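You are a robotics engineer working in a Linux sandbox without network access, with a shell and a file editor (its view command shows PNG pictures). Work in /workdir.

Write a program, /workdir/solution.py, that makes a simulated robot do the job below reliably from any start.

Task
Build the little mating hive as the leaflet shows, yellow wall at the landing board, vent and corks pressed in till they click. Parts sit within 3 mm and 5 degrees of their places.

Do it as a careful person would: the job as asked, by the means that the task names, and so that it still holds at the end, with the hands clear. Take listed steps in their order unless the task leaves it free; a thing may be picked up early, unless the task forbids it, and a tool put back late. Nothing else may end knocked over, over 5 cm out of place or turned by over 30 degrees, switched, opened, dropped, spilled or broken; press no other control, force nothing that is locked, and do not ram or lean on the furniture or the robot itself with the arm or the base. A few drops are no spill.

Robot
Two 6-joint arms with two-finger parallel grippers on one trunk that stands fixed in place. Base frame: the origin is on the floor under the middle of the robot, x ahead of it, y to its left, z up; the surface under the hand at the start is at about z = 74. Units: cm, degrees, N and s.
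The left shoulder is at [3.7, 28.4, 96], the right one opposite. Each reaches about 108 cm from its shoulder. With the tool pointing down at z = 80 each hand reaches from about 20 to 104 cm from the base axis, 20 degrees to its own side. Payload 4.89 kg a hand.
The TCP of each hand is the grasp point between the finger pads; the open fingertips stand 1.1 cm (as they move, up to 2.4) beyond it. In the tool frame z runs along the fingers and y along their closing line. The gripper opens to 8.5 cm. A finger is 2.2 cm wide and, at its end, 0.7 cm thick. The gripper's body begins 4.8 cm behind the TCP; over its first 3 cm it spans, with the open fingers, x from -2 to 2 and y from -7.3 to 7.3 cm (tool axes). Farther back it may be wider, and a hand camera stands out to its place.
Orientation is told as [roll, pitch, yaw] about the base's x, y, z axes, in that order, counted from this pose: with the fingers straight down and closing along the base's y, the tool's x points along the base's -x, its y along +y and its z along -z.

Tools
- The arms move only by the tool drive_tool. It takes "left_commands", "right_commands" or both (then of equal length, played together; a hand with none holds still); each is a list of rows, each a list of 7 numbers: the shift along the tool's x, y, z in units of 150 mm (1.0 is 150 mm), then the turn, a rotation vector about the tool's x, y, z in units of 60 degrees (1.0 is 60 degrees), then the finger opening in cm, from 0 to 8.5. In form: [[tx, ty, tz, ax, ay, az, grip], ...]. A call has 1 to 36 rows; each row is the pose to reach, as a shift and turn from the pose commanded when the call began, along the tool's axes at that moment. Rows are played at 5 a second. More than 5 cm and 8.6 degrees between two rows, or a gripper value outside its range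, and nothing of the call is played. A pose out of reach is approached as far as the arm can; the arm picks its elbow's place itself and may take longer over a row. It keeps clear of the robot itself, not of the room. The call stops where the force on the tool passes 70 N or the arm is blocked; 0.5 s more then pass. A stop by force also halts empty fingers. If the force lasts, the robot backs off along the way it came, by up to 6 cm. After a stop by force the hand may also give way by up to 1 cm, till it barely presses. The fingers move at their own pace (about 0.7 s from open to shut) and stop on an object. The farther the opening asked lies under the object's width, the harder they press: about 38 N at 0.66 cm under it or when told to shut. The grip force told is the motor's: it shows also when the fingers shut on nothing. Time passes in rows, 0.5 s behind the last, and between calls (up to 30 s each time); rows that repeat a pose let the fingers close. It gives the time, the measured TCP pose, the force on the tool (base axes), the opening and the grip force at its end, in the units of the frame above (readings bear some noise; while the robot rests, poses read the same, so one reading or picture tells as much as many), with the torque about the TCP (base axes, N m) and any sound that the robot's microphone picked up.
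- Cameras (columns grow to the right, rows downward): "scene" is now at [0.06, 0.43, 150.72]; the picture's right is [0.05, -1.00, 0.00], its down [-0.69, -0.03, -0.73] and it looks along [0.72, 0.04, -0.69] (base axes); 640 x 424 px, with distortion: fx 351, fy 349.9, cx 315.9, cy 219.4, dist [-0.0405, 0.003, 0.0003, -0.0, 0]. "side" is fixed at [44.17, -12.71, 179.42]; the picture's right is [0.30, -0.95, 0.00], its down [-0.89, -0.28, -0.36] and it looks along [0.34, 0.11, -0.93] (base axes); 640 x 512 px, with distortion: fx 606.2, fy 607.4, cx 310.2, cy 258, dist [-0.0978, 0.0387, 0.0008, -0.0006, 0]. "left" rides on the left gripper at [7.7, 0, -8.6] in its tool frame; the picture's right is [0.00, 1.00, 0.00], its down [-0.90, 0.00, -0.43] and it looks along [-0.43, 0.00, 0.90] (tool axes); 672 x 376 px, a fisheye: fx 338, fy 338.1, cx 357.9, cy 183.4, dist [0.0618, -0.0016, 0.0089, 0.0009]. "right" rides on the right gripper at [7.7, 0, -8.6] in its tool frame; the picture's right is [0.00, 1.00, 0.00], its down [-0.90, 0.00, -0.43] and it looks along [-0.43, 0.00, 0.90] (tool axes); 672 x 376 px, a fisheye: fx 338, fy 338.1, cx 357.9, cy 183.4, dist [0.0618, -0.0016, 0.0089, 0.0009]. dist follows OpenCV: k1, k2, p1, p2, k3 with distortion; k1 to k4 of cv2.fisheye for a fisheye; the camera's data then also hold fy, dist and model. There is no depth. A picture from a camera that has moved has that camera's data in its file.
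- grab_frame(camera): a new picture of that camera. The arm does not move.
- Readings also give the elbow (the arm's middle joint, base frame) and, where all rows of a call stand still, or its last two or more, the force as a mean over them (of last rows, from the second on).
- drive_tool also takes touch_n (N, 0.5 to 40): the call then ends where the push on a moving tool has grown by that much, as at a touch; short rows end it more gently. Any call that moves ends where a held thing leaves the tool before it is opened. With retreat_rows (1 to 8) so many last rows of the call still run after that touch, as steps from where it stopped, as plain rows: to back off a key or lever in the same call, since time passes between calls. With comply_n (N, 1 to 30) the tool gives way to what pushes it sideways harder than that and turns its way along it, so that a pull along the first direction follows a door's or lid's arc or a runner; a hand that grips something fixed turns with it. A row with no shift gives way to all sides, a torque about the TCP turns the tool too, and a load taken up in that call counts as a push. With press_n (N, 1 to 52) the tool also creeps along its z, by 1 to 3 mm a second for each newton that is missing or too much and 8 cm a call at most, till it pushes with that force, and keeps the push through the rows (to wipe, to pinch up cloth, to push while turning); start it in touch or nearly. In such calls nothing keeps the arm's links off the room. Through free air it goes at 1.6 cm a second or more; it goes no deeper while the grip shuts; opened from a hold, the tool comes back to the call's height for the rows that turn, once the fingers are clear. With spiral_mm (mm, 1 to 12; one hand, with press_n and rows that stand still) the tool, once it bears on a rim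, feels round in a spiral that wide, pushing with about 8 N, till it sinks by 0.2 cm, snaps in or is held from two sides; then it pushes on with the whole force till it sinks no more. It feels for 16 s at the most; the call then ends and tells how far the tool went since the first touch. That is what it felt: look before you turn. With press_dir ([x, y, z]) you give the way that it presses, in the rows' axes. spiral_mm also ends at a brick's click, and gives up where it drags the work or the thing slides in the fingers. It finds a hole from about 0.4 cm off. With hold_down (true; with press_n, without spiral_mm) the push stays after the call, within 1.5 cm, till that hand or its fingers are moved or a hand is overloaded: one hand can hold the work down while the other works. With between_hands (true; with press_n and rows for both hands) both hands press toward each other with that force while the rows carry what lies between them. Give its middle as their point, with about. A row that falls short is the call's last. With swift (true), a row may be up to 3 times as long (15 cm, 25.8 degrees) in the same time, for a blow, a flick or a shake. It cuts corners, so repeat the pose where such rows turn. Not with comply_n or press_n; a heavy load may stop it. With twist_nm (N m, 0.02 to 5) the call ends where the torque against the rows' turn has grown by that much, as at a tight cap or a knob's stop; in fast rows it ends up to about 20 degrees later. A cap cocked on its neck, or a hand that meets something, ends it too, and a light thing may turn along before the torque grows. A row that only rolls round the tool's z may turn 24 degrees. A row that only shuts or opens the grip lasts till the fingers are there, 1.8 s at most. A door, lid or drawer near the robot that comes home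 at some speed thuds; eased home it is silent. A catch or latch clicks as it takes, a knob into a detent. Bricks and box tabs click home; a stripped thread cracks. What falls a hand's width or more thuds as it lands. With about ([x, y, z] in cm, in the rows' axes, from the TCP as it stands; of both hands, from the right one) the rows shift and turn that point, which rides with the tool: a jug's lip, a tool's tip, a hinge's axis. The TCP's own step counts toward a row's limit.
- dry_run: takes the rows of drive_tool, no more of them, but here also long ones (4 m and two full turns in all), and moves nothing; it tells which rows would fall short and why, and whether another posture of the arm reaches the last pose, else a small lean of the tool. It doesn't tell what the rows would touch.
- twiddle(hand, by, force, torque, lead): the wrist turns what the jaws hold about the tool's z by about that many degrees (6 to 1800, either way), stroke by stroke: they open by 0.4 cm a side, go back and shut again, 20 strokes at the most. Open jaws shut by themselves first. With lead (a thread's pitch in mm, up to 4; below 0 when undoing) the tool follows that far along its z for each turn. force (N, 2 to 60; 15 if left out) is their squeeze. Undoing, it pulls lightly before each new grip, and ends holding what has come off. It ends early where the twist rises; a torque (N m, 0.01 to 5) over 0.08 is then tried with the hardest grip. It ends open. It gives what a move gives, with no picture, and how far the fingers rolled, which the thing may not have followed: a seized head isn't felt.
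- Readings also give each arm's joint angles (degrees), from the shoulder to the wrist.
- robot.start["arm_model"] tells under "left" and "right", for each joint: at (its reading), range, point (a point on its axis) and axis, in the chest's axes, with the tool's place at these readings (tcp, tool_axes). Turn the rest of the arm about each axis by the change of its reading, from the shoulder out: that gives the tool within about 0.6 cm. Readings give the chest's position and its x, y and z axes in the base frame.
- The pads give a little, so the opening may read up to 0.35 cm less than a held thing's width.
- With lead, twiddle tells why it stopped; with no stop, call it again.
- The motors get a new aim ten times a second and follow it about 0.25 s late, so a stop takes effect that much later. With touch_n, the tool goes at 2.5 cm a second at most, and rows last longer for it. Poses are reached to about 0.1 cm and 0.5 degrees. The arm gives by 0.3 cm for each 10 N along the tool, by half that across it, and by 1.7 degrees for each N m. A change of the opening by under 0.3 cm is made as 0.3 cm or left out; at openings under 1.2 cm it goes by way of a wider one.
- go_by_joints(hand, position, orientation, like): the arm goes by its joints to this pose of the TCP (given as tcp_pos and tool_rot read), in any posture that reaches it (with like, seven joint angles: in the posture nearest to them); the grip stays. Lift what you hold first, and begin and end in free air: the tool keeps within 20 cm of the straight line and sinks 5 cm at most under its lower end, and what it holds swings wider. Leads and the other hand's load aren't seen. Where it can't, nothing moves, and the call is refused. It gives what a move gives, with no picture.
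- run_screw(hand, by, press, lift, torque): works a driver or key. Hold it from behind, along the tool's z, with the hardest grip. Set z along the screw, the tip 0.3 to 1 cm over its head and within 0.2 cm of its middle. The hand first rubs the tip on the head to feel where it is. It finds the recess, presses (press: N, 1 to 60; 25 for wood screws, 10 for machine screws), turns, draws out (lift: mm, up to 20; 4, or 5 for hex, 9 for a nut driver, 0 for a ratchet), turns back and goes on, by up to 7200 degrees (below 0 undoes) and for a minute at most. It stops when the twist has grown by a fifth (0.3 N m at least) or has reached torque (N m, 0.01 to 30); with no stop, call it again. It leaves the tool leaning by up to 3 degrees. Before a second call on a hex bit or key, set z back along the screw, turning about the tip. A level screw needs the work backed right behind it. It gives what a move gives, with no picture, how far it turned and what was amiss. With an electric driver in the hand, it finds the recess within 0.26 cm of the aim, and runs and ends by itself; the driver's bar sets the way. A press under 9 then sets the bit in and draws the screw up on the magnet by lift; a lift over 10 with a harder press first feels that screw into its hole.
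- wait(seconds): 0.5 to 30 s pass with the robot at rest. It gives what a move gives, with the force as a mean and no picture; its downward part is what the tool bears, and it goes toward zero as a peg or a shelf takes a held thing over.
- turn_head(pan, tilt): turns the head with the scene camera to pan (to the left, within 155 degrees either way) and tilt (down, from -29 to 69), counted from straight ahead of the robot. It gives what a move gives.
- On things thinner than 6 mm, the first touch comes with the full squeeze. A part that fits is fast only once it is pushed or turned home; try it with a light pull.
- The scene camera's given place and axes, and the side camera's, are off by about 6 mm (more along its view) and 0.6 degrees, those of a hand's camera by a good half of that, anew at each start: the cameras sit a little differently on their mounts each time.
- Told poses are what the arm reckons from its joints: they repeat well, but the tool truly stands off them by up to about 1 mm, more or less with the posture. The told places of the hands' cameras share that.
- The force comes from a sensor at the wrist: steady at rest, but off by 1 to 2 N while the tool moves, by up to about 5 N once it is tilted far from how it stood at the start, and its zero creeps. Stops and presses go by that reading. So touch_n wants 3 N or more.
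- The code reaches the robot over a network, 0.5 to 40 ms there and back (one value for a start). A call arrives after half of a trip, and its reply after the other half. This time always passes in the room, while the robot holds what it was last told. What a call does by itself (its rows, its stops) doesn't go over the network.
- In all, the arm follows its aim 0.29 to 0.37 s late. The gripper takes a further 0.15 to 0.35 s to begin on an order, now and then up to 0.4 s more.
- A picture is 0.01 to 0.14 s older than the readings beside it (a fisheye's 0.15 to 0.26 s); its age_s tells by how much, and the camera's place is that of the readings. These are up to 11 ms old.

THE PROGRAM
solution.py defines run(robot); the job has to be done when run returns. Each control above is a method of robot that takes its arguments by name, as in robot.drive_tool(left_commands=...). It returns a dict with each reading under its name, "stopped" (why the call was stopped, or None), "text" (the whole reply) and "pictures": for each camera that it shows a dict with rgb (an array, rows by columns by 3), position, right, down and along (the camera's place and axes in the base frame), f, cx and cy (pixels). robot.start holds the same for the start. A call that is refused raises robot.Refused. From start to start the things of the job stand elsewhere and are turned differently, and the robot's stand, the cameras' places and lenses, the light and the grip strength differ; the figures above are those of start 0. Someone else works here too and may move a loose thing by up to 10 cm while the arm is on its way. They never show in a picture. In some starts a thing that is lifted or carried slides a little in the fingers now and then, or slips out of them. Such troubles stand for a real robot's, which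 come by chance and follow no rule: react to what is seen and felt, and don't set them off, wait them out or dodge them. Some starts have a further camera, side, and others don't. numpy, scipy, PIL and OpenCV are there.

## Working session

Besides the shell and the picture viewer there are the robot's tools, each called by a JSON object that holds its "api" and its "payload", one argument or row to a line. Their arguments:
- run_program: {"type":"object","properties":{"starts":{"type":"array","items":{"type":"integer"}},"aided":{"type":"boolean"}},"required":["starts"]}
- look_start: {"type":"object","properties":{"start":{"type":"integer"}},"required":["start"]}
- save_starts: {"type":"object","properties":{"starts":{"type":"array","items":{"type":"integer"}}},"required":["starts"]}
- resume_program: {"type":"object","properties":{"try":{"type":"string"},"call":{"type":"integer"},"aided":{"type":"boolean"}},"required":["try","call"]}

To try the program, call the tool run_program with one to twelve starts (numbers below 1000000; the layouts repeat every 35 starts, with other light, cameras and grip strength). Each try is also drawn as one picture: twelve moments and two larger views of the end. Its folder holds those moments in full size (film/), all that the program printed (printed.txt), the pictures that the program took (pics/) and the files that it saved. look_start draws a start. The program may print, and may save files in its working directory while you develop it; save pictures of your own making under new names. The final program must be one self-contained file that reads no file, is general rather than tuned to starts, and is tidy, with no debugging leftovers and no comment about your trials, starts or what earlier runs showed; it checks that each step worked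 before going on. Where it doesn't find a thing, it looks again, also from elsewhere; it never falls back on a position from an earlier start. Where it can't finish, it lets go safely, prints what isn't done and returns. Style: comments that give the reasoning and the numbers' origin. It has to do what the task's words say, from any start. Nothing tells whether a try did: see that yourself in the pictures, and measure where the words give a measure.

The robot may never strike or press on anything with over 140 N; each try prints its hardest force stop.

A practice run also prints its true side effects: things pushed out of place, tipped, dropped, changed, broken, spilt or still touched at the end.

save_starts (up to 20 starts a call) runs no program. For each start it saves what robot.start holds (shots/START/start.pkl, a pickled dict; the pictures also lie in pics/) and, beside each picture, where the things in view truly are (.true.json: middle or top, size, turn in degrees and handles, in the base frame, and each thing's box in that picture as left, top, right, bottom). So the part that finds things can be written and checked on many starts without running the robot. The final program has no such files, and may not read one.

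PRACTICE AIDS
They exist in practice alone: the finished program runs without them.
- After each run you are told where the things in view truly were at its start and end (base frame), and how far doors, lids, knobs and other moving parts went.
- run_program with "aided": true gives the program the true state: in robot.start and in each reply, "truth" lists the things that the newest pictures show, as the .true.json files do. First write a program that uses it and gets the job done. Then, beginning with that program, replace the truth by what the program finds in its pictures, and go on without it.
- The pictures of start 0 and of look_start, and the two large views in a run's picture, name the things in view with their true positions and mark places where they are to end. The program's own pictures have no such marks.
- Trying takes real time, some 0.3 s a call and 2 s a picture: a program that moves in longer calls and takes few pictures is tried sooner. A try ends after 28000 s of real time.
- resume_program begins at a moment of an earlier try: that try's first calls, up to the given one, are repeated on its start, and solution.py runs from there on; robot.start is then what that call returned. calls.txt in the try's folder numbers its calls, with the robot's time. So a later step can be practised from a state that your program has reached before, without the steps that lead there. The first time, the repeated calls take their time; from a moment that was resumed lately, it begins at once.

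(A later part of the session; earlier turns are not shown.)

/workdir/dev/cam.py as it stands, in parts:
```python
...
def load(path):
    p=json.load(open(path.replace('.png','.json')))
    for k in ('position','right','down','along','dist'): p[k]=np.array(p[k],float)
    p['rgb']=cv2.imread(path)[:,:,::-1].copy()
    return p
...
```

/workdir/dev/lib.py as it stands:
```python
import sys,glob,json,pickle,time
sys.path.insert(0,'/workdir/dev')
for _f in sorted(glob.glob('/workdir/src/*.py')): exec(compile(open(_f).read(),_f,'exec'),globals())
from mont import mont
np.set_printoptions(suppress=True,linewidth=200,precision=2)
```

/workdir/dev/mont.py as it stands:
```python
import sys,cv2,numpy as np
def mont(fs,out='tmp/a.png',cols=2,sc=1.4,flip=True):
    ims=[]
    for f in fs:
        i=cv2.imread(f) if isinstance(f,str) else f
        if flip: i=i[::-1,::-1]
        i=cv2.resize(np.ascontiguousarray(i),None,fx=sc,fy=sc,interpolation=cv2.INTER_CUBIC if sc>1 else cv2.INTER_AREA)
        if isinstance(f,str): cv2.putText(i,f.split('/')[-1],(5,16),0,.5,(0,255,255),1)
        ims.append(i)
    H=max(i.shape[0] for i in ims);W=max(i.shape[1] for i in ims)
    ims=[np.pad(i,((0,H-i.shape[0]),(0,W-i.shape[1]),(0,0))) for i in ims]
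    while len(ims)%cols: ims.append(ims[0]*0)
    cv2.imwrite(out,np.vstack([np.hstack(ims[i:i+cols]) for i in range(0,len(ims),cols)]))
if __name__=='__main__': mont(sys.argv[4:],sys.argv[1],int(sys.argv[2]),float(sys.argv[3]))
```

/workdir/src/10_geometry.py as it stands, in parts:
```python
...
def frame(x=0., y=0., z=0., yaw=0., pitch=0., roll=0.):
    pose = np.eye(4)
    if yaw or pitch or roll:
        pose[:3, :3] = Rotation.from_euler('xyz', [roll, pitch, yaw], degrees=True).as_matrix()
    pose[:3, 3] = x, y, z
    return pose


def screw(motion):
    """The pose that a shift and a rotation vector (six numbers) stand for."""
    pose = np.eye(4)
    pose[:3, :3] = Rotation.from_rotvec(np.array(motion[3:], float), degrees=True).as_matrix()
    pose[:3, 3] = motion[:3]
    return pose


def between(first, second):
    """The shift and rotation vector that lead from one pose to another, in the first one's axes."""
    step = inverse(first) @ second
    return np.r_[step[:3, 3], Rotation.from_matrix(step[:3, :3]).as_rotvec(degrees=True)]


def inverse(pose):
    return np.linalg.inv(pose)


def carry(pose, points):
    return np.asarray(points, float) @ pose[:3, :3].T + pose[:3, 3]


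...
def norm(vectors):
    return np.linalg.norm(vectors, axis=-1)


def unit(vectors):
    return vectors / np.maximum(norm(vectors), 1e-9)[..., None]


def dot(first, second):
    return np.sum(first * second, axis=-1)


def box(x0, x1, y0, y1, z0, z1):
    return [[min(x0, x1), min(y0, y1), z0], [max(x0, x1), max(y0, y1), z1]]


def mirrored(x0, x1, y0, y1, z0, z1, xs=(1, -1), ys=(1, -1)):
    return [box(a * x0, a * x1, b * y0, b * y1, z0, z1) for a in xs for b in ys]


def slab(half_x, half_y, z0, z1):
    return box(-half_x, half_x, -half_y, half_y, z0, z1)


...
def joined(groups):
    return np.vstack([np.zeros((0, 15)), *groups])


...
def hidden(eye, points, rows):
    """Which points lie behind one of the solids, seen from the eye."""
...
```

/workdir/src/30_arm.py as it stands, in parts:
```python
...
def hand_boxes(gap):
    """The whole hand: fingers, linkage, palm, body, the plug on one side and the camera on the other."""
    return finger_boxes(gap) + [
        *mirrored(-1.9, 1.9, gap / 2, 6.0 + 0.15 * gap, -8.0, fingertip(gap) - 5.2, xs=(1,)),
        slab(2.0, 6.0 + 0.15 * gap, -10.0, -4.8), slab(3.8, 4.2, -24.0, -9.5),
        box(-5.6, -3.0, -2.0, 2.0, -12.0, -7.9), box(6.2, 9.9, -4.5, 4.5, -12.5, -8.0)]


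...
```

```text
truly, at the end (base frame, cm): hive floor middle [94.3, 5.8, 80.9], turned -89.0 degrees; yellow front wall middle [89.2, -15.3, 79.3], turned 180.0 degrees; white long wall middle [89.2, -11.1, 79.3], turned -180.0 degrees; end wall middle [82.8, -19.9, 79.3], turned -90.0 degrees; end wall middle [95.6, -19.9, 79.3], turned -90.0 degrees; comb frame middle [92.0, -26.8, 80.0], turned -90.0 degrees; comb frame middle [92.0, -30.4, 80.0], turned -90.0 degrees; comb frame middle [92.0, -34.0, 80.0], turned -90.0 degrees; comb frame middle [92.0, -37.6, 80.0], turned -90.0 degrees; queen excluder middle [80.8, -32.2, 79.4], turned 0.0 degrees; feeder tub middle [80.0, 0.5, 78.7], turned 6.0 degrees; entrance gate middle [70.2, -9.0, 77.2], turned -90.0 degrees; crown board middle [85.4, 26.5, 75.1], turned 1.0 degrees; hive roof middle [87.7, 43.7, 76.9], turned 4.0 degrees; vent insert middle [68.8, 33.5, 75.0], turned 68.0 degrees; cork stopper middle [68.8, 7.7, 75.0], turned -116.0 degrees
time_s: 9.8
left_tcp_pos: [64.38, 52.0, 108.09]
left_tool_rot: [0.1, -5.1, -0.1]
left_contact_force: [0.2, 0.2, 0.2]
left_mean force: [-0.31, 0.49, -0.18]
left_wrist_torque: [-0.03, 0.02, 0.0]
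left_finger_gap: 8.53
left_grasp_force: 0.1
left_joint angles: [-23.6, 9.4, 0.0, 90.3, 104.3, 88.1, -23.6]
left_elbow: [12.61, 44.11, 137.91]
right_tcp_pos: [49.99, -41.94, 109.99]
right_tool_rot: [0.0, 0.0, 0.0]
right_contact_force: [0.0, -0.2, 0.1]
right_mean force: [0.38, -0.25, -0.07]
right_wrist_torque: [0.04, 0.01, 0.0]
right_finger_gap: 8.53
right_grasp_force: 0.1
right_joint angles: [-17.7, -9.6, 0.0, 105.1, 95.4, 90.0, -17.7]
right_elbow: [-0.6, -39.19, 137.89]
left joints allow a turn about the tool's z of: [150.0, -190.0]
chest position: [-0.02, -0.01, 95.99]
chest axes: [[1.0, 0.0, 0.0001], [0.0, 1.0, 0.0], [-0.0001, 0.0, 1.0]]
head pan, tilt: [3.6, 41.2]
{'position': array([ 56.04,  51.86, 115.96]), 'right': array([0.0015, 1.    , 0.0029]), 'down': array([ 0.8615, -0.0027,  0.5078]), 'along': array([ 0.5078,  0.0018, -0.8615]), 'f': 338.0, 'cx': 357.9, 'cy': 183.4, 'fy': 338.1, 'dist': array([ 0.0618, -0.0016,  0.0089,  0.0009]), 'model': 'fisheye', 'age_s': 0.191}

start 11: the program ran to its end; ended at 19 s after 17 calls; force stops 0; side effects: none; picture: runs/009_start11/film.png
truly, at the start (base frame, cm): hive floor middle [87.2, 4.9, 80.9], turned -86.0 degrees; yellow front wall middle [84.2, -15.3, 79.3], turned -180.0 degrees; white long wall middle [84.2, -11.1, 79.3], turned -180.0 degrees; end wall middle [77.8, -19.9, 79.3], turned -90.0 degrees; end wall middle [90.6, -19.9, 79.3], turned -90.0 degrees; comb frame middle [87.0, -26.8, 80.0], turned -90.0 degrees; comb frame middle [87.0, -30.4, 80.0], turned -90.0 degrees; comb frame middle [87.0, -34.0, 80.0], turned -90.0 degrees; comb frame middle [87.0, -37.6, 80.0], turned -90.0 degrees; queen excluder middle [75.8, -32.2, 79.4], turned 0.0 degrees; feeder tub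 middle [65.1, -21.3, 78.7], turned -6.0 degrees; entrance gate middle [65.2, -9.0, 77.2], turned -90.0 degrees; crown board middle [85.6, 27.0, 75.1], turned -1.0 degrees; hive roof middle [83.3, 44.5, 76.9], turned 1.0 degrees; vent insert middle [66.0, 39.4, 75.0], turned -144.0 degrees; cork stopper middle [65.4, 22.2, 75.0], turned 101.0 degrees
truly, at the end (base frame, cm): hive floor middle [87.2, 4.9, 80.9], turned -86.0 degrees; yellow front wall middle [84.2, -15.3, 79.3], turned -180.0 degrees; white long wall middle [84.2, -11.1, 79.3], turned -180.0 degrees; end wall middle [77.8, -19.9, 79.3], turned -90.0 degrees; end wall middle [90.6, -19.9, 79.3], turned -90.0 degrees; comb frame middle [87.0, -26.8, 80.0], turned -90.0 degrees; comb frame middle [87.0, -30.4, 80.0], turned -90.0 degrees; comb frame middle [87.0, -34.0, 80.0], turned -90.0 degrees; comb frame middle [87.0, -37.6, 80.0], turned -90.0 degrees; queen excluder middle [75.8, -32.2, 79.4], turned 0.0 degrees; feeder tub middle [65.1, -21.3, 78.7], turned -6.0 degrees; entrance gate middle [65.2, -9.0, 77.2], turned -90.0 degrees; crown board middle [85.6, 27.0, 75.1], turned -1.0 degrees; hive roof middle [83.3, 44.5, 76.9], turned 1.0 degrees; vent insert middle [66.0, 39.4, 75.0], turned -144.0 degrees; cork stopper middle [65.4, 22.2, 75.0], turned 101.0 degrees
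time_s: 10.1
left_tcp_pos: [64.46, 51.95, 108.11]
left_tool_rot: [0.0, -5.2, 0.0]
left_contact_force: [0.1, 0.1, 0.0]
left_mean force: [-0.59, -0.02, -0.42]
left_wrist_torque: [-0.01, 0.02, -0.01]
left_finger_gap: 8.53
left_grasp_force: 0.0
left_joint angles: [-23.6, 9.4, 0.0, 90.2, 104.4, 88.0, -23.5]
left_elbow: [12.6, 44.09, 137.9]
right_tcp_pos: [49.97, -41.97, 109.96]
right_tool_rot: [0.0, 0.0, 0.1]
right_contact_force: [0.0, 0.7, -0.5]
right_mean force: [0.1, 0.51, -0.46]
right_wrist_torque: [-0.1, 0.01, -0.01]
right_finger_gap: 8.53
right_grasp_force: 0.2
right_joint angles: [-17.7, -9.7, 0.0, 105.1, 95.5, 90.0, -17.8]
right_elbow: [-0.6, -39.21, 137.91]
left joints allow a turn about the tool's z of: [150.0, -190.0]
chest position: [-0.02, -0.01, 96.01]
chest axes: [[1.0, 0.0, 0.0], [0.0, 1.0, 0.0], [0.0, 0.0, 1.0]]
head pan, tilt: [3.7, 42.2]
{'position': array([ 56.06,  52.09, 115.97]), 'right': array([-1.4e-03,  1.0e+00,  8.0e-04]), 'down': array([8.598e-01, 8.000e-04, 5.107e-01]), 'along': array([ 0.5107,  0.0014, -0.8598]), 'f': 338.0, 'cx': 357.9, 'cy': 183.4, 'fy': 338.1, 'dist': array([ 0.0618, -0.0016,  0.0089,  0.0009]), 'model': 'fisheye', 'age_s': 0.24}
```

```bash
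cd /workdir; ls runs/009_start2/pics/*.png | tail -8 | tr '\n' ' '; ./py dev/mont.py tmp/b.png 2 1.35 $(ls runs/009_start8/pics/*.png | tail -8)
```

```text
runs/009_start2/pics/003_left.png runs/009_start2/pics/006_left.png runs/009_start2/pics/008_left.png runs/009_start2/pics/010_left.png runs/009_start2/pics/013_right.png runs/009_start2/pics/015_right.png runs/009_start2/pics/017_right.png runs/009_start2/pics/020_right.png 
```

View /workdir/tmp/b.png

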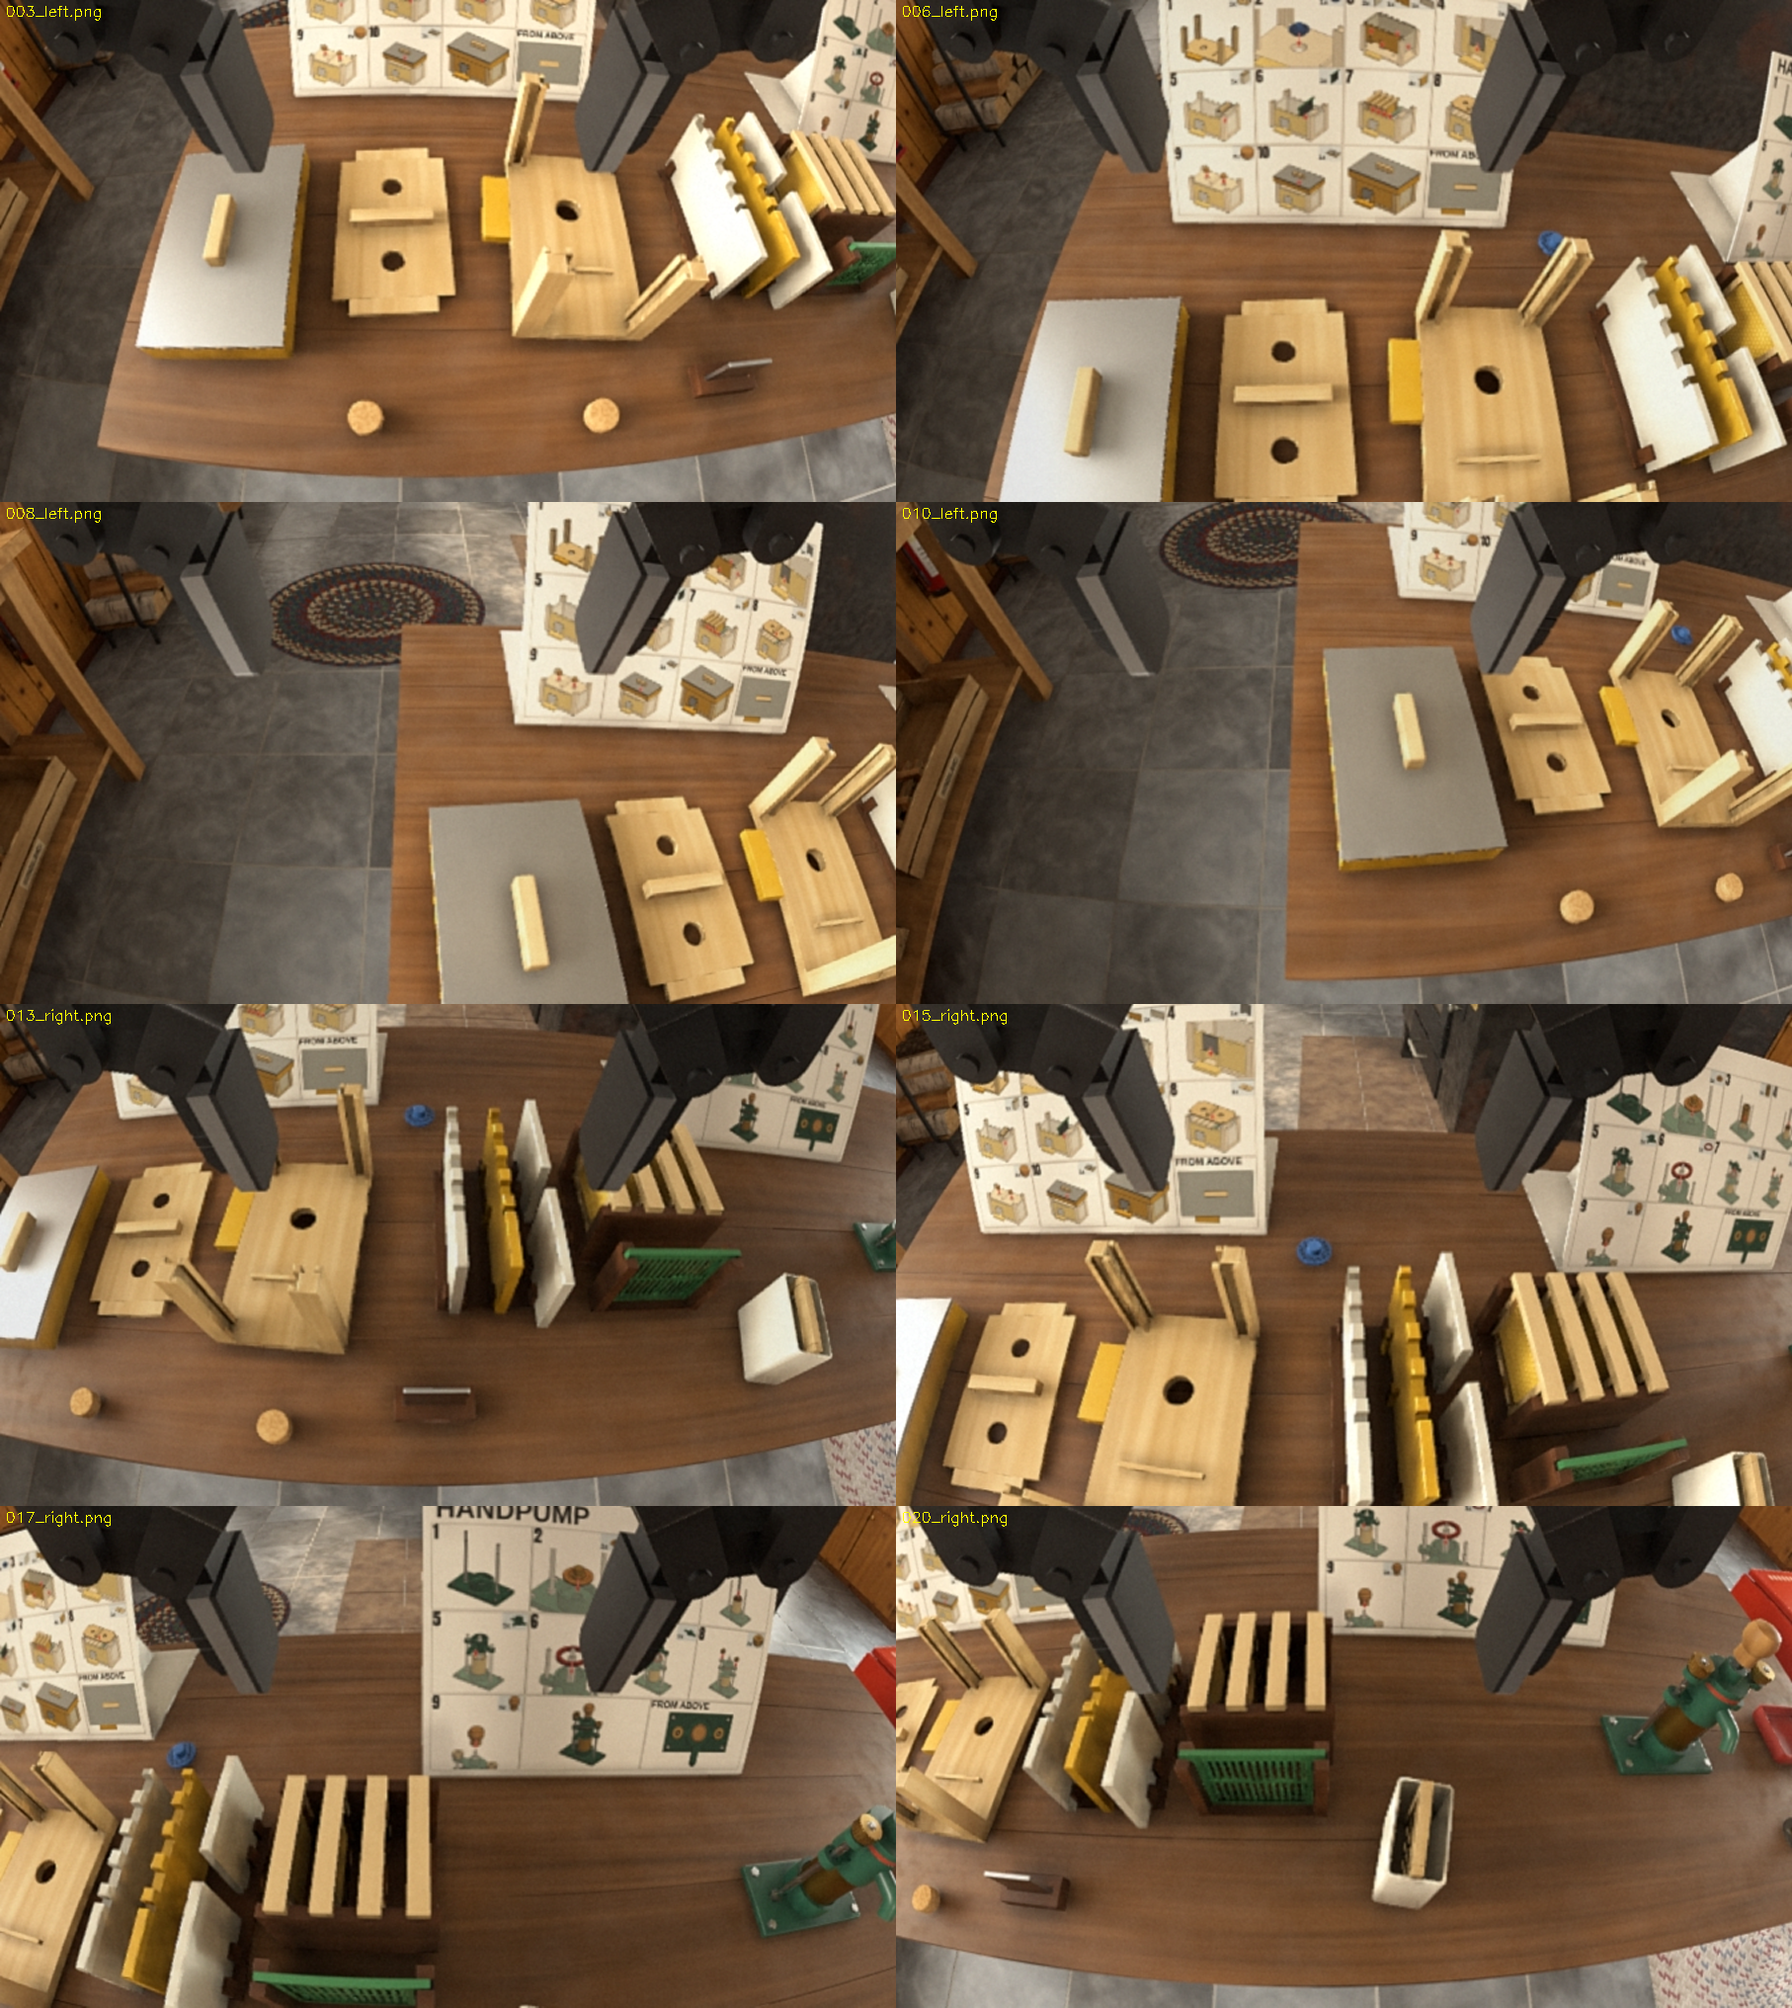

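```bash
cd /workdir; cat > src/20_parts.py <<'E'


# ---------------------------------------------------------------- the parts
# All sizes were measured in the hand cameras' pictures.  A part's frame has its origin under
# the middle of its foot, x along its length and z up.  The floor's frame is the hive's: the
# landing board lies at -y and the feeder's rib at +x.

DECK, RIM, POST_TOP = 1.6, 11.2, 13.8       # tops of the floor plate, the walls and the posts
FRAME_NOTCHES, EXCLUDER_NOTCH = (-8.2, -5.0, -1.8, 1.4), 3.8
ENTRANCE = -3.4                             # x of the entrance, the gate and the vent's hole


class Shape:
    """Boxes and upright discs (x, y, radius, bottom, top), with round holes (x, y, radius, top).

    The edges are sampled once: each sample has a place, a direction and the normals of the two
    faces that meet in it.
    """

    def __init__(self, boxes=(), discs=(), holes=(), rounded=False, spacing=0.3):
        self.boxes = np.array(list(boxes) + [box(x - r, x + r, y - r, y + r, z0, z1) for x, y, r, z0, z1 in discs])
        cores = [box(x - 0.7 * r, x + 0.7 * r, y - 0.7 * r, y + 0.7 * r, z0, z1) for x, y, r, z0, z1 in discs]
        self.opaque = np.array(list(boxes) + cores)
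        self.discs, self.holes = discs, holes
        self.low, self.high = self.boxes[:, 0].min(0), self.boxes[:, 1].max(0)
        samples = []
        for corners, way, ends in itertools.product(np.array(boxes, float), range(2 if rounded else 3),
                                                    itertools.product((0, 1), (0, 1))):
            axes = np.eye(3)[[way, (way + 1) % 3, (way + 2) % 3]]
            start = dot(axes, corners[[0, *ends]]) @ axes
            length = (corners[1] - corners[0])[way]
            for along in np.linspace(0, length, 2 * max(1, int(length / spacing)) + 1)[1::2]:
                samples.append([start + along * axes[0], axes[0], axes[1] * (2 * ends[0] - 1), axes[2] * (2 * ends[1] - 1)])
        rings = [(x, y, r, z, 1, up) for x, y, r, z0, z1 in discs for z, up in ((z0, -1), (z1, 1))]
        for x, y, r, z, outward, up in rings + [(*hole, -1, 1) for hole in holes]:
            for angle in np.linspace(0, 2 * np.pi, 48, endpoint=False):
                spoke = np.array([np.cos(angle), np.sin(angle), 0])
                samples.append([[x, y, z] + r * spoke, [-spoke[1], spoke[0], 0], outward * spoke, [0, 0, up]])
        samples = np.array(samples, float)
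        place, _, one, other = samples.transpose(1, 0, 2)
        # Where a neighbouring box carries a face on, there is no edge to see.
        self.edges = samples[~np.any([self.contains(place + 0.06 * side)
                                      for side in (one - other, other - one, one + other)], 0)]

    def contains(self, points):
        points = points[..., None, :]
        inside = ((points >= self.opaque[:, 0]) & (points <= self.opaque[:, 1])).all(-1).any(-1)
        for x, y, r, z0, z1 in self.discs:
            inside |= (norm(points[..., 0, :2] - [x, y]) < r) & (points[..., 0, 2] >= z0) & (points[..., 0, 2] <= z1)
        for x, y, r, _ in self.holes:
            inside &= norm(points[..., 0, :2] - [x, y]) > r
        return inside


def long_wall(front):
    """A long wall with notches for the frames and the excluder; the front one has entrance and rails."""
    cuts = [x + side * 0.91 for x in FRAME_NOTCHES for side in (-1, 1)] + [EXCLUDER_NOTCH - 0.36, EXCLUDER_NOTCH + 0.36]
    teeth = [box(x0, x1, -0.5, 0.5, 8.7, 9.6) for x0, x1 in np.reshape([-9.85, *cuts, 9.85], (-1, 2))]
    if not front:
        return teeth + [slab(9.85, 0.5, 0, 8.7)]
    return teeth + [slab(9.85, 0.5, 1.3, 8.7), box(-9.85, -5.3, -0.5, 0.5, 0, 1.3), box(-1.4, 9.85, -0.5, 0.5, 0, 1.3),
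                    box(-6.5, -5.6, -1.3, -0.5, 0, 4.0), box(-1.2, -0.3, -1.3, -0.5, 0, 4.0)]


SHAPES = {
    'floor': Shape([slab(11.6, 6.8, 0.4, DECK), box(-7.6, 0.8, -9.8, -6.8, 0.4, DECK), box(4.4, 4.83, -4, 4, DECK, 2.4),
                    *mirrored(9.95, 11.6, 5.15, 6.8, DECK, POST_TOP), *mirrored(9.35, 9.95, 6.25, 6.8, DECK, POST_TOP),
                    *mirrored(11.05, 11.6, 4.55, 5.15, DECK, POST_TOP), *mirrored(9.35, 9.95, 4.55, 5.15, DECK, POST_TOP)],
                   holes=[(ENTRANCE, 0, 1.52, DECK)]),
    'vent': Shape(discs=[(0, 0, 1.45, 0, 0.6), (0, 0, 2.0, 0.6, 0.9), (0, 0, 0.8, 0.9, 2.0)]),
    'end wall': Shape([slab(5.05, 0.5, 0, 9.6)]),
    'yellow wall': Shape(long_wall(True)),
    'white wall': Shape(long_wall(False)),
    'gate': Shape([slab(2.7, 0.2, 0, 5.6)], spacing=0.15),
    'feeder': Shape([*mirrored(-4.4, 4.4, 2.15, 2.4, 0, 8.8, xs=(1,)), *mirrored(4.15, 4.4, -2.15, 2.15, 0, 8.8, ys=(1,)),
                     slab(4.15, 0.5, 0.3, 9.4)], rounded=True),
    'excluder': Shape([slab(5.1, 0.3, 0, 8.6), slab(6.2, 0.3, 8.6, 9.5)]),
    'frame': Shape([slab(6.2, 0.85, 7.5, 8.4), *mirrored(4.2, 4.9, -0.8, 0.8, 0, 7.5, ys=(1,)), slab(4.2, 0.2, 0, 7.5)]),
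    'crown board': Shape([slab(9.25, 6.2, 0, 0.7), *mirrored(9.25, 11.0, -4.45, 4.45, 0, 0.7, ys=(1,)), slab(0.8, 4.5, 0.7, 2.2)],
                         holes=[(-5, 0, 1.2, 0.7), (5, 0, 1.2, 0.7)]),
    'cork': Shape(discs=[(0, 0, 1.15, 0, 0.6), (0, 0, 1.5, 0.6, 2.0)]),
    'roof': Shape([slab(12.45, 7.65, 0, 3.8), slab(4.0, 0.85, 3.8, 5.8)]),
}

# The racks that hold the parts which cannot stand alone; a rack's bottom is the table.
RACKS = {
    'end wall': slab(4.5, 1.6, -0.5, 2.0), 'yellow wall': slab(9.3, 1.6, -0.5, 2.0), 'white wall': slab(9.3, 1.6, -0.5, 2.0),
    'gate': slab(3.7, 1.5, -0.4, 1.6), 'excluder': slab(6.8, 1.6, -0.7, 8.6), 'frame': slab(6.8, 2.4, -1.8, 7.5),
}


class Part:
    """A part and where it is.  While an arm holds it, its pose is the one in that arm's tool frame."""

    def __init__(self, name, pose, shape=None, arm=None):
        self.name, self.pose, self.arm = name, pose, arm
        self.shape = shape or SHAPES[name]
        self.support = 0.0                  # the share of its edges that the last fit found in the pictures

    def seen_from(self, view):
        return view.tool @ self.pose if self.arm else self.pose

    def solids(self):
        return solids(self.pose, self.shape.boxes)
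E
cat > src/40_vision.py <<'E'


# ---------------------------------------------------------------- pictures

class View:
    """One picture of a hand's fisheye camera, with the tool's pose at that moment."""

    def __init__(self, arm, picture):
        self.arm, self.tool, self.gap, self.picture = arm, arm.pose, arm.gap, picture
        self.image = cv2.GaussianBlur(picture['rgb'].astype(np.float32), (0, 0), 0.6)
        self.told = frame(*picture['position'])
        axes = np.stack([picture['right'], picture['down'], picture['along']], 1)
        self.told[:3, :3] = Rotation.from_matrix(axes).as_matrix()
        self.colours = None

    def camera(self):
        return self.told @ screw(self.arm.mount)

    def pixels(self, points):
        """Projects points that are given in the camera's frame."""
        lens = self.picture
        radius = np.maximum(norm(points[..., :2]), 1e-9)
        angle = np.arctan2(radius, points[..., 2])
        scale = angle * np.polyval([*lens['dist'][::-1], 1], angle ** 2) / radius
        return points[..., :2] * scale[..., None] * [lens['f'], lens['fy']] + [lens['cx'], lens['cy']]

    def project(self, points):
        return self.pixels(carry(inverse(self.camera()), points))

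    def inside(self, pixels, margin=6):
        return ((pixels > margin) & (pixels < np.array(self.image.shape[1::-1]) - 1 - margin)).all(-1)

    def hand(self):
        return solids(self.tool, hand_boxes(self.gap)[:-1])


def sample(image, pixels, method=cv2.INTER_LINEAR):
    return cv2.remap(image, pixels.astype(np.float32), None, method)


def visible_edges(view, part, others):
    """The edge samples of a part that the view shows, each with a weight."""
    pose, eye = part.seen_from(view), view.camera()[:3, 3]
    place, along, one, other = part.shape.edges.transpose(1, 0, 2)
    to_eye = unit(carry(inverse(pose), eye) - place)
    facing = np.stack([dot(to_eye, one), dot(to_eye, other)])
    points = carry(pose, place)
    index = np.nonzero((facing.max(0) > 0.1) & (abs(dot(to_eye, along)) < 0.93) & view.inside(view.project(points)))[0]
    outside = carry(pose, place + 0.07 * (one + other))
    for rows in (solids(pose, part.shape.opaque), others):
        if len(index) and len(rows):
            # Only solids near the bundle of sight lines can hide anything.
            ways, middles = unit(outside[index] - eye), rows[:, :3] - eye
            size = np.arcsin(np.minimum(1, norm(rows[:, 3:6]) / norm(middles)))
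            near = np.arccos(np.clip((unit(middles) @ ways.T).max(1), -1, 1)) < np.where(size < 1.5, size, np.pi)
            index = index[~hidden(eye, outside[index], rows[near])]
    # An outline shows better than a crease between two faces of one colour.
    return part.shape.edges[index], np.where(facing.min(0)[index] < 0, 1.0, 0.5)


def measure_edges(view, pose, edges, reach):
    """Looks across each edge sample for the nearest clear change of colour, up to reach pixels away.

    Gives the offsets found, their contrasts, the samples' places in the camera's frame and by how
    many pixels an offset changes for each cm that such a place moves.
    """
    relative = inverse(view.camera()) @ pose
    place = carry(relative, edges[:, 0] - 0.015 * (edges[:, 2] + edges[:, 3]))     # the edges are a little rounded
    along = edges[:, 1] @ relative[:3, :3].T
    across = unit(np.cross(place, along))
    pixel = view.pixels(place)
    tangent = unit(view.pixels(place + 0.01 * along) - pixel)
    normal = tangent[:, ::-1] * [1, -1]
    slope = across * dot(view.pixels(place + 0.01 * across) - pixel, normal)[:, None] / 0.01
    steps = np.arange(-reach - 1, reach + 1.01, 0.5)
    track = pixel[:, None] + steps[:, None] * normal[:, None]
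    profile = sum(sample(view.image, track + k * tangent[:, None], cv2.INTER_CUBIC) for k in (-1.5, 0, 1.5)) / 3
    change = np.sqrt(np.mean((profile[:, 2:] - profile[:, :-2]) ** 2, 2))
    before, here, after = change[:, :-2], change[:, 1:-1], change[:, 2:]
    peaks = np.where((here > before) & (here >= after), here, 0)
    best = (np.arange(len(pixel)), (peaks * np.exp(-(steps[2:-2] / reach) ** 2)).argmax(1))
    offset = steps[2:-2][best[1]] + np.clip(
        0.25 * (before - after)[best] / np.minimum((before - 2 * here + after)[best], -1e-6), -0.25, 0.25)
    return offset, peaks[best], place, slope


STANDING = (1.0, 1.0, 0.05, 0.05, 0.05, 5.0)        # how far off a pose may be: cm and degrees, in the part's axes
MOUNT_DOUBT = (0.3, 0.3, 0.3, 0.25, 0.25, 0.25)     # the same for a camera on its mount, as the task gives it


def fit(views, doubts, scenery=None, arms=(), reaches=(6, 4, 2.5, 1.5)):
    """Moves parts until their edges lie on the pictures' edges: robust least squares, coarse to fine.

    doubts maps each part to how far off its pose may be.  scenery(view, part) gives the solids that
    may hide it.  The camera mounts of the given arms are fitted along with the parts.
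    """
    parts = list(doubts)
    starts = [part.pose for part in parts]
    prior = np.concatenate([*doubts.values(), *[MOUNT_DOUBT] * len(arms)]) ** -2.0
    sights = []
    for view, (slot, part) in itertools.product(views, enumerate(parts)):
        if part.arm in (None, view.arm):
            edges, weights = visible_edges(view, part, scenery(view, part) if scenery else view.hand())
            if len(edges):
                sights.append((view, slot, edges, weights))
    if not sights:
        for part in parts:
            part.support = 0.0
        return
    for reach in reaches:
        terms = []
        for view, slot, edges, weights in sights:
            pose = parts[slot].seen_from(view)
            offset, contrast, place, slope = measure_edges(view, pose, edges, reach)
            own = slope @ (inverse(view.camera()) @ pose)[:3, :3]
            rows, columns = np.hstack([own, np.radians(np.cross(edges[:, 0], own))]), np.arange(6) + 6 * slot
            if view.arm in arms:
                rows = np.hstack([rows, -slope, -np.radians(np.cross(place, slope))])
                columns = np.r_[columns, np.arange(6) + 6 * (len(parts) + arms.index(view.arm))]
            terms.append((rows, columns, offset, weights * np.clip((contrast - 2) / 12, 0, 1)))
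        moved = np.concatenate([between(start, part.pose) for start, part in zip(starts, parts)] + [arm.mount for arm in arms])
        step = np.zeros(len(prior))
        for _ in range(6):
            normal, pull = np.diag(prior), -prior * moved
            for rows, columns, offset, weight in terms:
                weighted = rows.T * weight / (1 + ((offset - rows @ step[columns]) / (0.3 * reach)) ** 2)
                normal[np.ix_(columns, columns)] += weighted @ rows
                pull[columns] += weighted @ offset
            step = np.linalg.solve(normal, pull)
        for part, motion in zip(parts, step.reshape(-1, 6)):
            part.pose = part.pose @ screw(motion)
        for arm, motion in zip(arms, step.reshape(-1, 6)[len(parts):]):
            arm.mount = arm.mount + motion
    found, expected = np.zeros((2, len(parts)))
    for (_, slot, _, weights), (rows, columns, offset, weight) in zip(sights, terms):
        found[slot] += weight @ np.exp(-(offset - rows @ step[columns]) ** 2)
        expected[slot] += weights.sum()
    for part, hits, total in zip(parts, found, expected):
        part.support = hits / (total + 10)              # a handful of samples proves nothing
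E
cat >> dev/lib.py <<'E'
class FakeArm:
    def __init__(s,side): s.side=side; s.mount=np.zeros(6)
def survey_views(run):
    log=pickle.load(open(f'/workdir/runs/{run}/log.pkl','rb')); fs=sorted(glob.glob(f'/workdir/runs/{run}/pics/*.png')); fs=[f for f in fs if '/000_' not in f]
    arms={s:FakeArm(s) for s in('left','right')}; V=[]
    for (side,p,pose,gap,truth),f in zip(log,fs):
        a=arms[side]; a.pose=pose; a.gap=gap; p['rgb']=cv2.imread(f)[:,:,::-1].copy(); V.append(View(a,p))
    return V,arms
NAMES={'hive floor':('floor',0),'yellow front wall':('yellow wall',0),'white long wall':('white wall',0),'end wall':('end wall',90),'comb frame':('frame',90),'queen excluder':('excluder',90),'feeder tub':('feeder',90),'entrance gate':('gate',0),'crown board':('crown board',0),'hive roof':('roof',0),'vent insert':('vent',0),'cork stopper':('cork',0)}
def truth_parts(things):
    o=[]
    for t in things:
        n,dy=NAMES[t['name']]; T=frame(t['centre'][0],t['centre'][1],t['foot_top_z'][0],t['yaw']+dy)
        if n=='floor': T=T@frame(0,1.5,0)
        if n=='yellow wall': T=T@frame(0,.4,0)
        o.append(Part(n,T))
    return o
LAY=pickle.load(open('/workdir/tmp/lay.pkl','rb'))
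def overlay(view,parts,z=2,scenery=None,extra=(),crop=False,col=(0,0,255)):
    im=cv2.resize(view.picture['rgb'][:,:,::-1],None,fx=z,fy=z,interpolation=cv2.INTER_CUBIC); U=[]
    for p in parts:
        e,w=visible_edges(view,p,scenery(view,p) if scenery else view.hand())
        for u in view.project(carry(p.seen_from(view),e[:,0])) if len(e) else []:
            cv2.circle(im,tuple(np.round(((u+.5)*z-.5)*8).astype(int)),6,col,-1,cv2.LINE_AA,3); U.append(u)
    for T,bx in extra:
        for u in view.project(carry(T,Shape(bx).edges[:,0])): cv2.circle(im,tuple(np.round(((u+.5)*z-.5)*8).astype(int).clip(-99999,99999)),5,(0,255,0),-1,cv2.LINE_AA,3)
    if crop and U:
        U=np.array(U); a=np.maximum((U.min(0)-15)*z,0).astype(int); b=((U.max(0)+15)*z).astype(int); im=im[a[1]:b[1],a[0]:b[0]]
    return im
E
cat > tmp/t2.py <<'E'
from lib import *
for s in (8,2,5):
    V,arms=survey_views(f'009_start{s}'); P=truth_parts(LAY[s])
    racks=joined([solids(p.pose,[RACKS[p.name]]) for p in P if p.name in RACKS])
    def scen(v,p): return joined([v.hand(),racks]+[solids(q.pose,q.shape.opaque) for q in P if q is not p])
    t=time.time(); T0=[p.pose for p in P]
    fit(V,{p:(.05,.05,.05,.05,.05,.5) for p in P},scen,list(arms.values()),reaches=(7,6,4,2.5,1.5,1.5))
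    print(time.time()-t,[a.mount for a in arms.values()])
    for p,T in zip(P,T0): print('  ',p.name,between(T,p.pose),round(p.support,2))
    if s==8: mont([overlay(V[i],P,2,scen,[(V[i].tool,hand_boxes(V[i].gap)[:8])]+[(p.pose,[RACKS[p.name]]) for p in P if p.name in RACKS]) for i in (4,7)],'tmp/a.png',1,1.3,True)
E
./py tmp/t2.py
```

```text
0.7108757495880127 [array([ 0.26, -0.06,  0.35, -0.08,  0.29,  0.09]), array([ 0.29,  0.19,  0.15, -0.05,  0.15,  0.03])]
   floor [-0.02  0.01  0.01  0.01 -0.01  0.34] 0.73
   yellow wall [ 0.02  0.01 -0.02 -0.   -0.02 -0.03] 0.73
   white wall [ 0.02  0.01 -0.01 -0.01 -0.03  0.02] 0.8
   end wall [-0.02  0.01 -0.04 -0.01  0.   -0.05] 0.77
   end wall [-0.05  0.   -0.01  0.01 -0.    0.06] 0.68
   frame [-0.03  0.    0.02  0.   -0.01 -0.06] 0.85
   frame [-0.03  0.01  0.01 -0.   -0.   -0.01] 0.79
   frame [-0.03  0.02  0.01 -0.01 -0.01 -0.14] 0.76
   frame [-0.03  0.   -0.01 -0.   -0.   -0.11] 0.74
   excluder [ 0.01 -0.02 -0.02  0.   -0.   -0.06] 0.75
   feeder [ 0.03 -0.06 -0.05  0.    0.   -0.16] 0.71
   gate [-0.03  0.01  0.01 -0.   -0.   -0.16] 0.74
   crown board [ 0.04  0.04  0.05  0.02 -0.01  0.24] 0.72
   roof [ 0.03 -0.04  0.1   0.05 -0.04 -0.01] 0.77
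   vent [-0.01  0.02  0.05  0.    0.   -0.  ] 0.7
   cork [ 0.03  0.03 -0.01 -0.    0.   -0.  ] 0.7
0.7109277248382568 [array([ 0.03,  0.26, -0.37, -0.  ,  0.26, -0.08]), array([ 0.06,  0.3 , -0.17, -0.17,  0.27,  0.22])]
   floor [ 0.03 -0.02  0.02 -0.03  0.01 -0.32] 0.72
   yellow wall [ 0.01  0.02 -0.02 -0.   -0.03  0.05] 0.72
   white wall [-0.05  0.01 -0.02 -0.01 -0.02  0.54] 0.75
   end wall [-0.02  0.   -0.02 -0.    0.    0.08] 0.74
   end wall [-0.02 -0.01 -0.04  0.    0.    0.15] 0.69
   frame [-0.01  0.01  0.03  0.   -0.   -0.  ] 0.83
   frame [-0.    0.02  0.01 -0.01 -0.   -0.06] 0.77
   frame [-0.02  0.03  0.   -0.01 -0.01  0.01] 0.77
   frame [-0.02  0.01 -0.02 -0.   -0.   -0.  ] 0.75
   excluder [-0.01 -0.05 -0.01  0.01 -0.01 -0.1 ] 0.79
   feeder [ 0.03 -0.02  0.1  -0.01  0.01  0.31] 0.69
   gate [-0.02  0.01  0.04 -0.01 -0.    0.06] 0.71
   crown board [0.03 0.03 0.03 0.01 0.   0.23] 0.73
   roof [-0.02 -0.06  0.09  0.06 -0.01  0.28] 0.77
   vent [-0.02  0.03  0.01  0.    0.    0.  ] 0.7
   cork [-0.04 -0.03  0.01  0.   -0.   -0.  ] 0.72
0.6969857215881348 [array([-0.1 ,  0.38,  0.12,  0.13,  0.21, -0.04]), array([ 0.  , -0.15, -0.32,  0.05,  0.3 ,  0.14])]
   floor [-0.03 -0.   -0.02  0.01 -0.04  0.23] 0.71
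   yellow wall [ 0.    0.02 -0.02 -0.   -0.03 -0.05] 0.71
   white wall [-0.01  0.03 -0.03 -0.01 -0.02  0.  ] 0.75
   end wall [ 0.   -0.   -0.01 -0.    0.01  0.06] 0.77
   end wall [-0.   -0.03 -0.02  0.    0.    0.05] 0.68
   frame [-0.01 -0.01  0.05  0.   -0.   -0.11] 0.85
   frame [-0.03  0.02  0.04 -0.01 -0.   -0.1 ] 0.79
   frame [-0.04  0.02  0.04 -0.01 -0.01 -0.15] 0.76
   frame [-0.05  0.01  0.01 -0.01 -0.01 -0.07] 0.72
   excluder [ 0.   -0.01 -0.    0.   -0.   -0.21] 0.8
   feeder [0.01 0.01 0.02 0.02 0.01 0.26] 0.68
   gate [-0.02  0.02  0.04 -0.01 -0.    0.05] 0.78
   crown board [ 0.02 -0.    0.    0.02 -0.   -0.09] 0.71
   roof [ 0.02 -0.08  0.05  0.05 -0.03  0.2 ] 0.74
   vent [-0.02  0.02  0.1  -0.   -0.    0.  ] 0.76
   cork [ 0.04  0.   -0.01 -0.    0.    0.  ] 0.77
```

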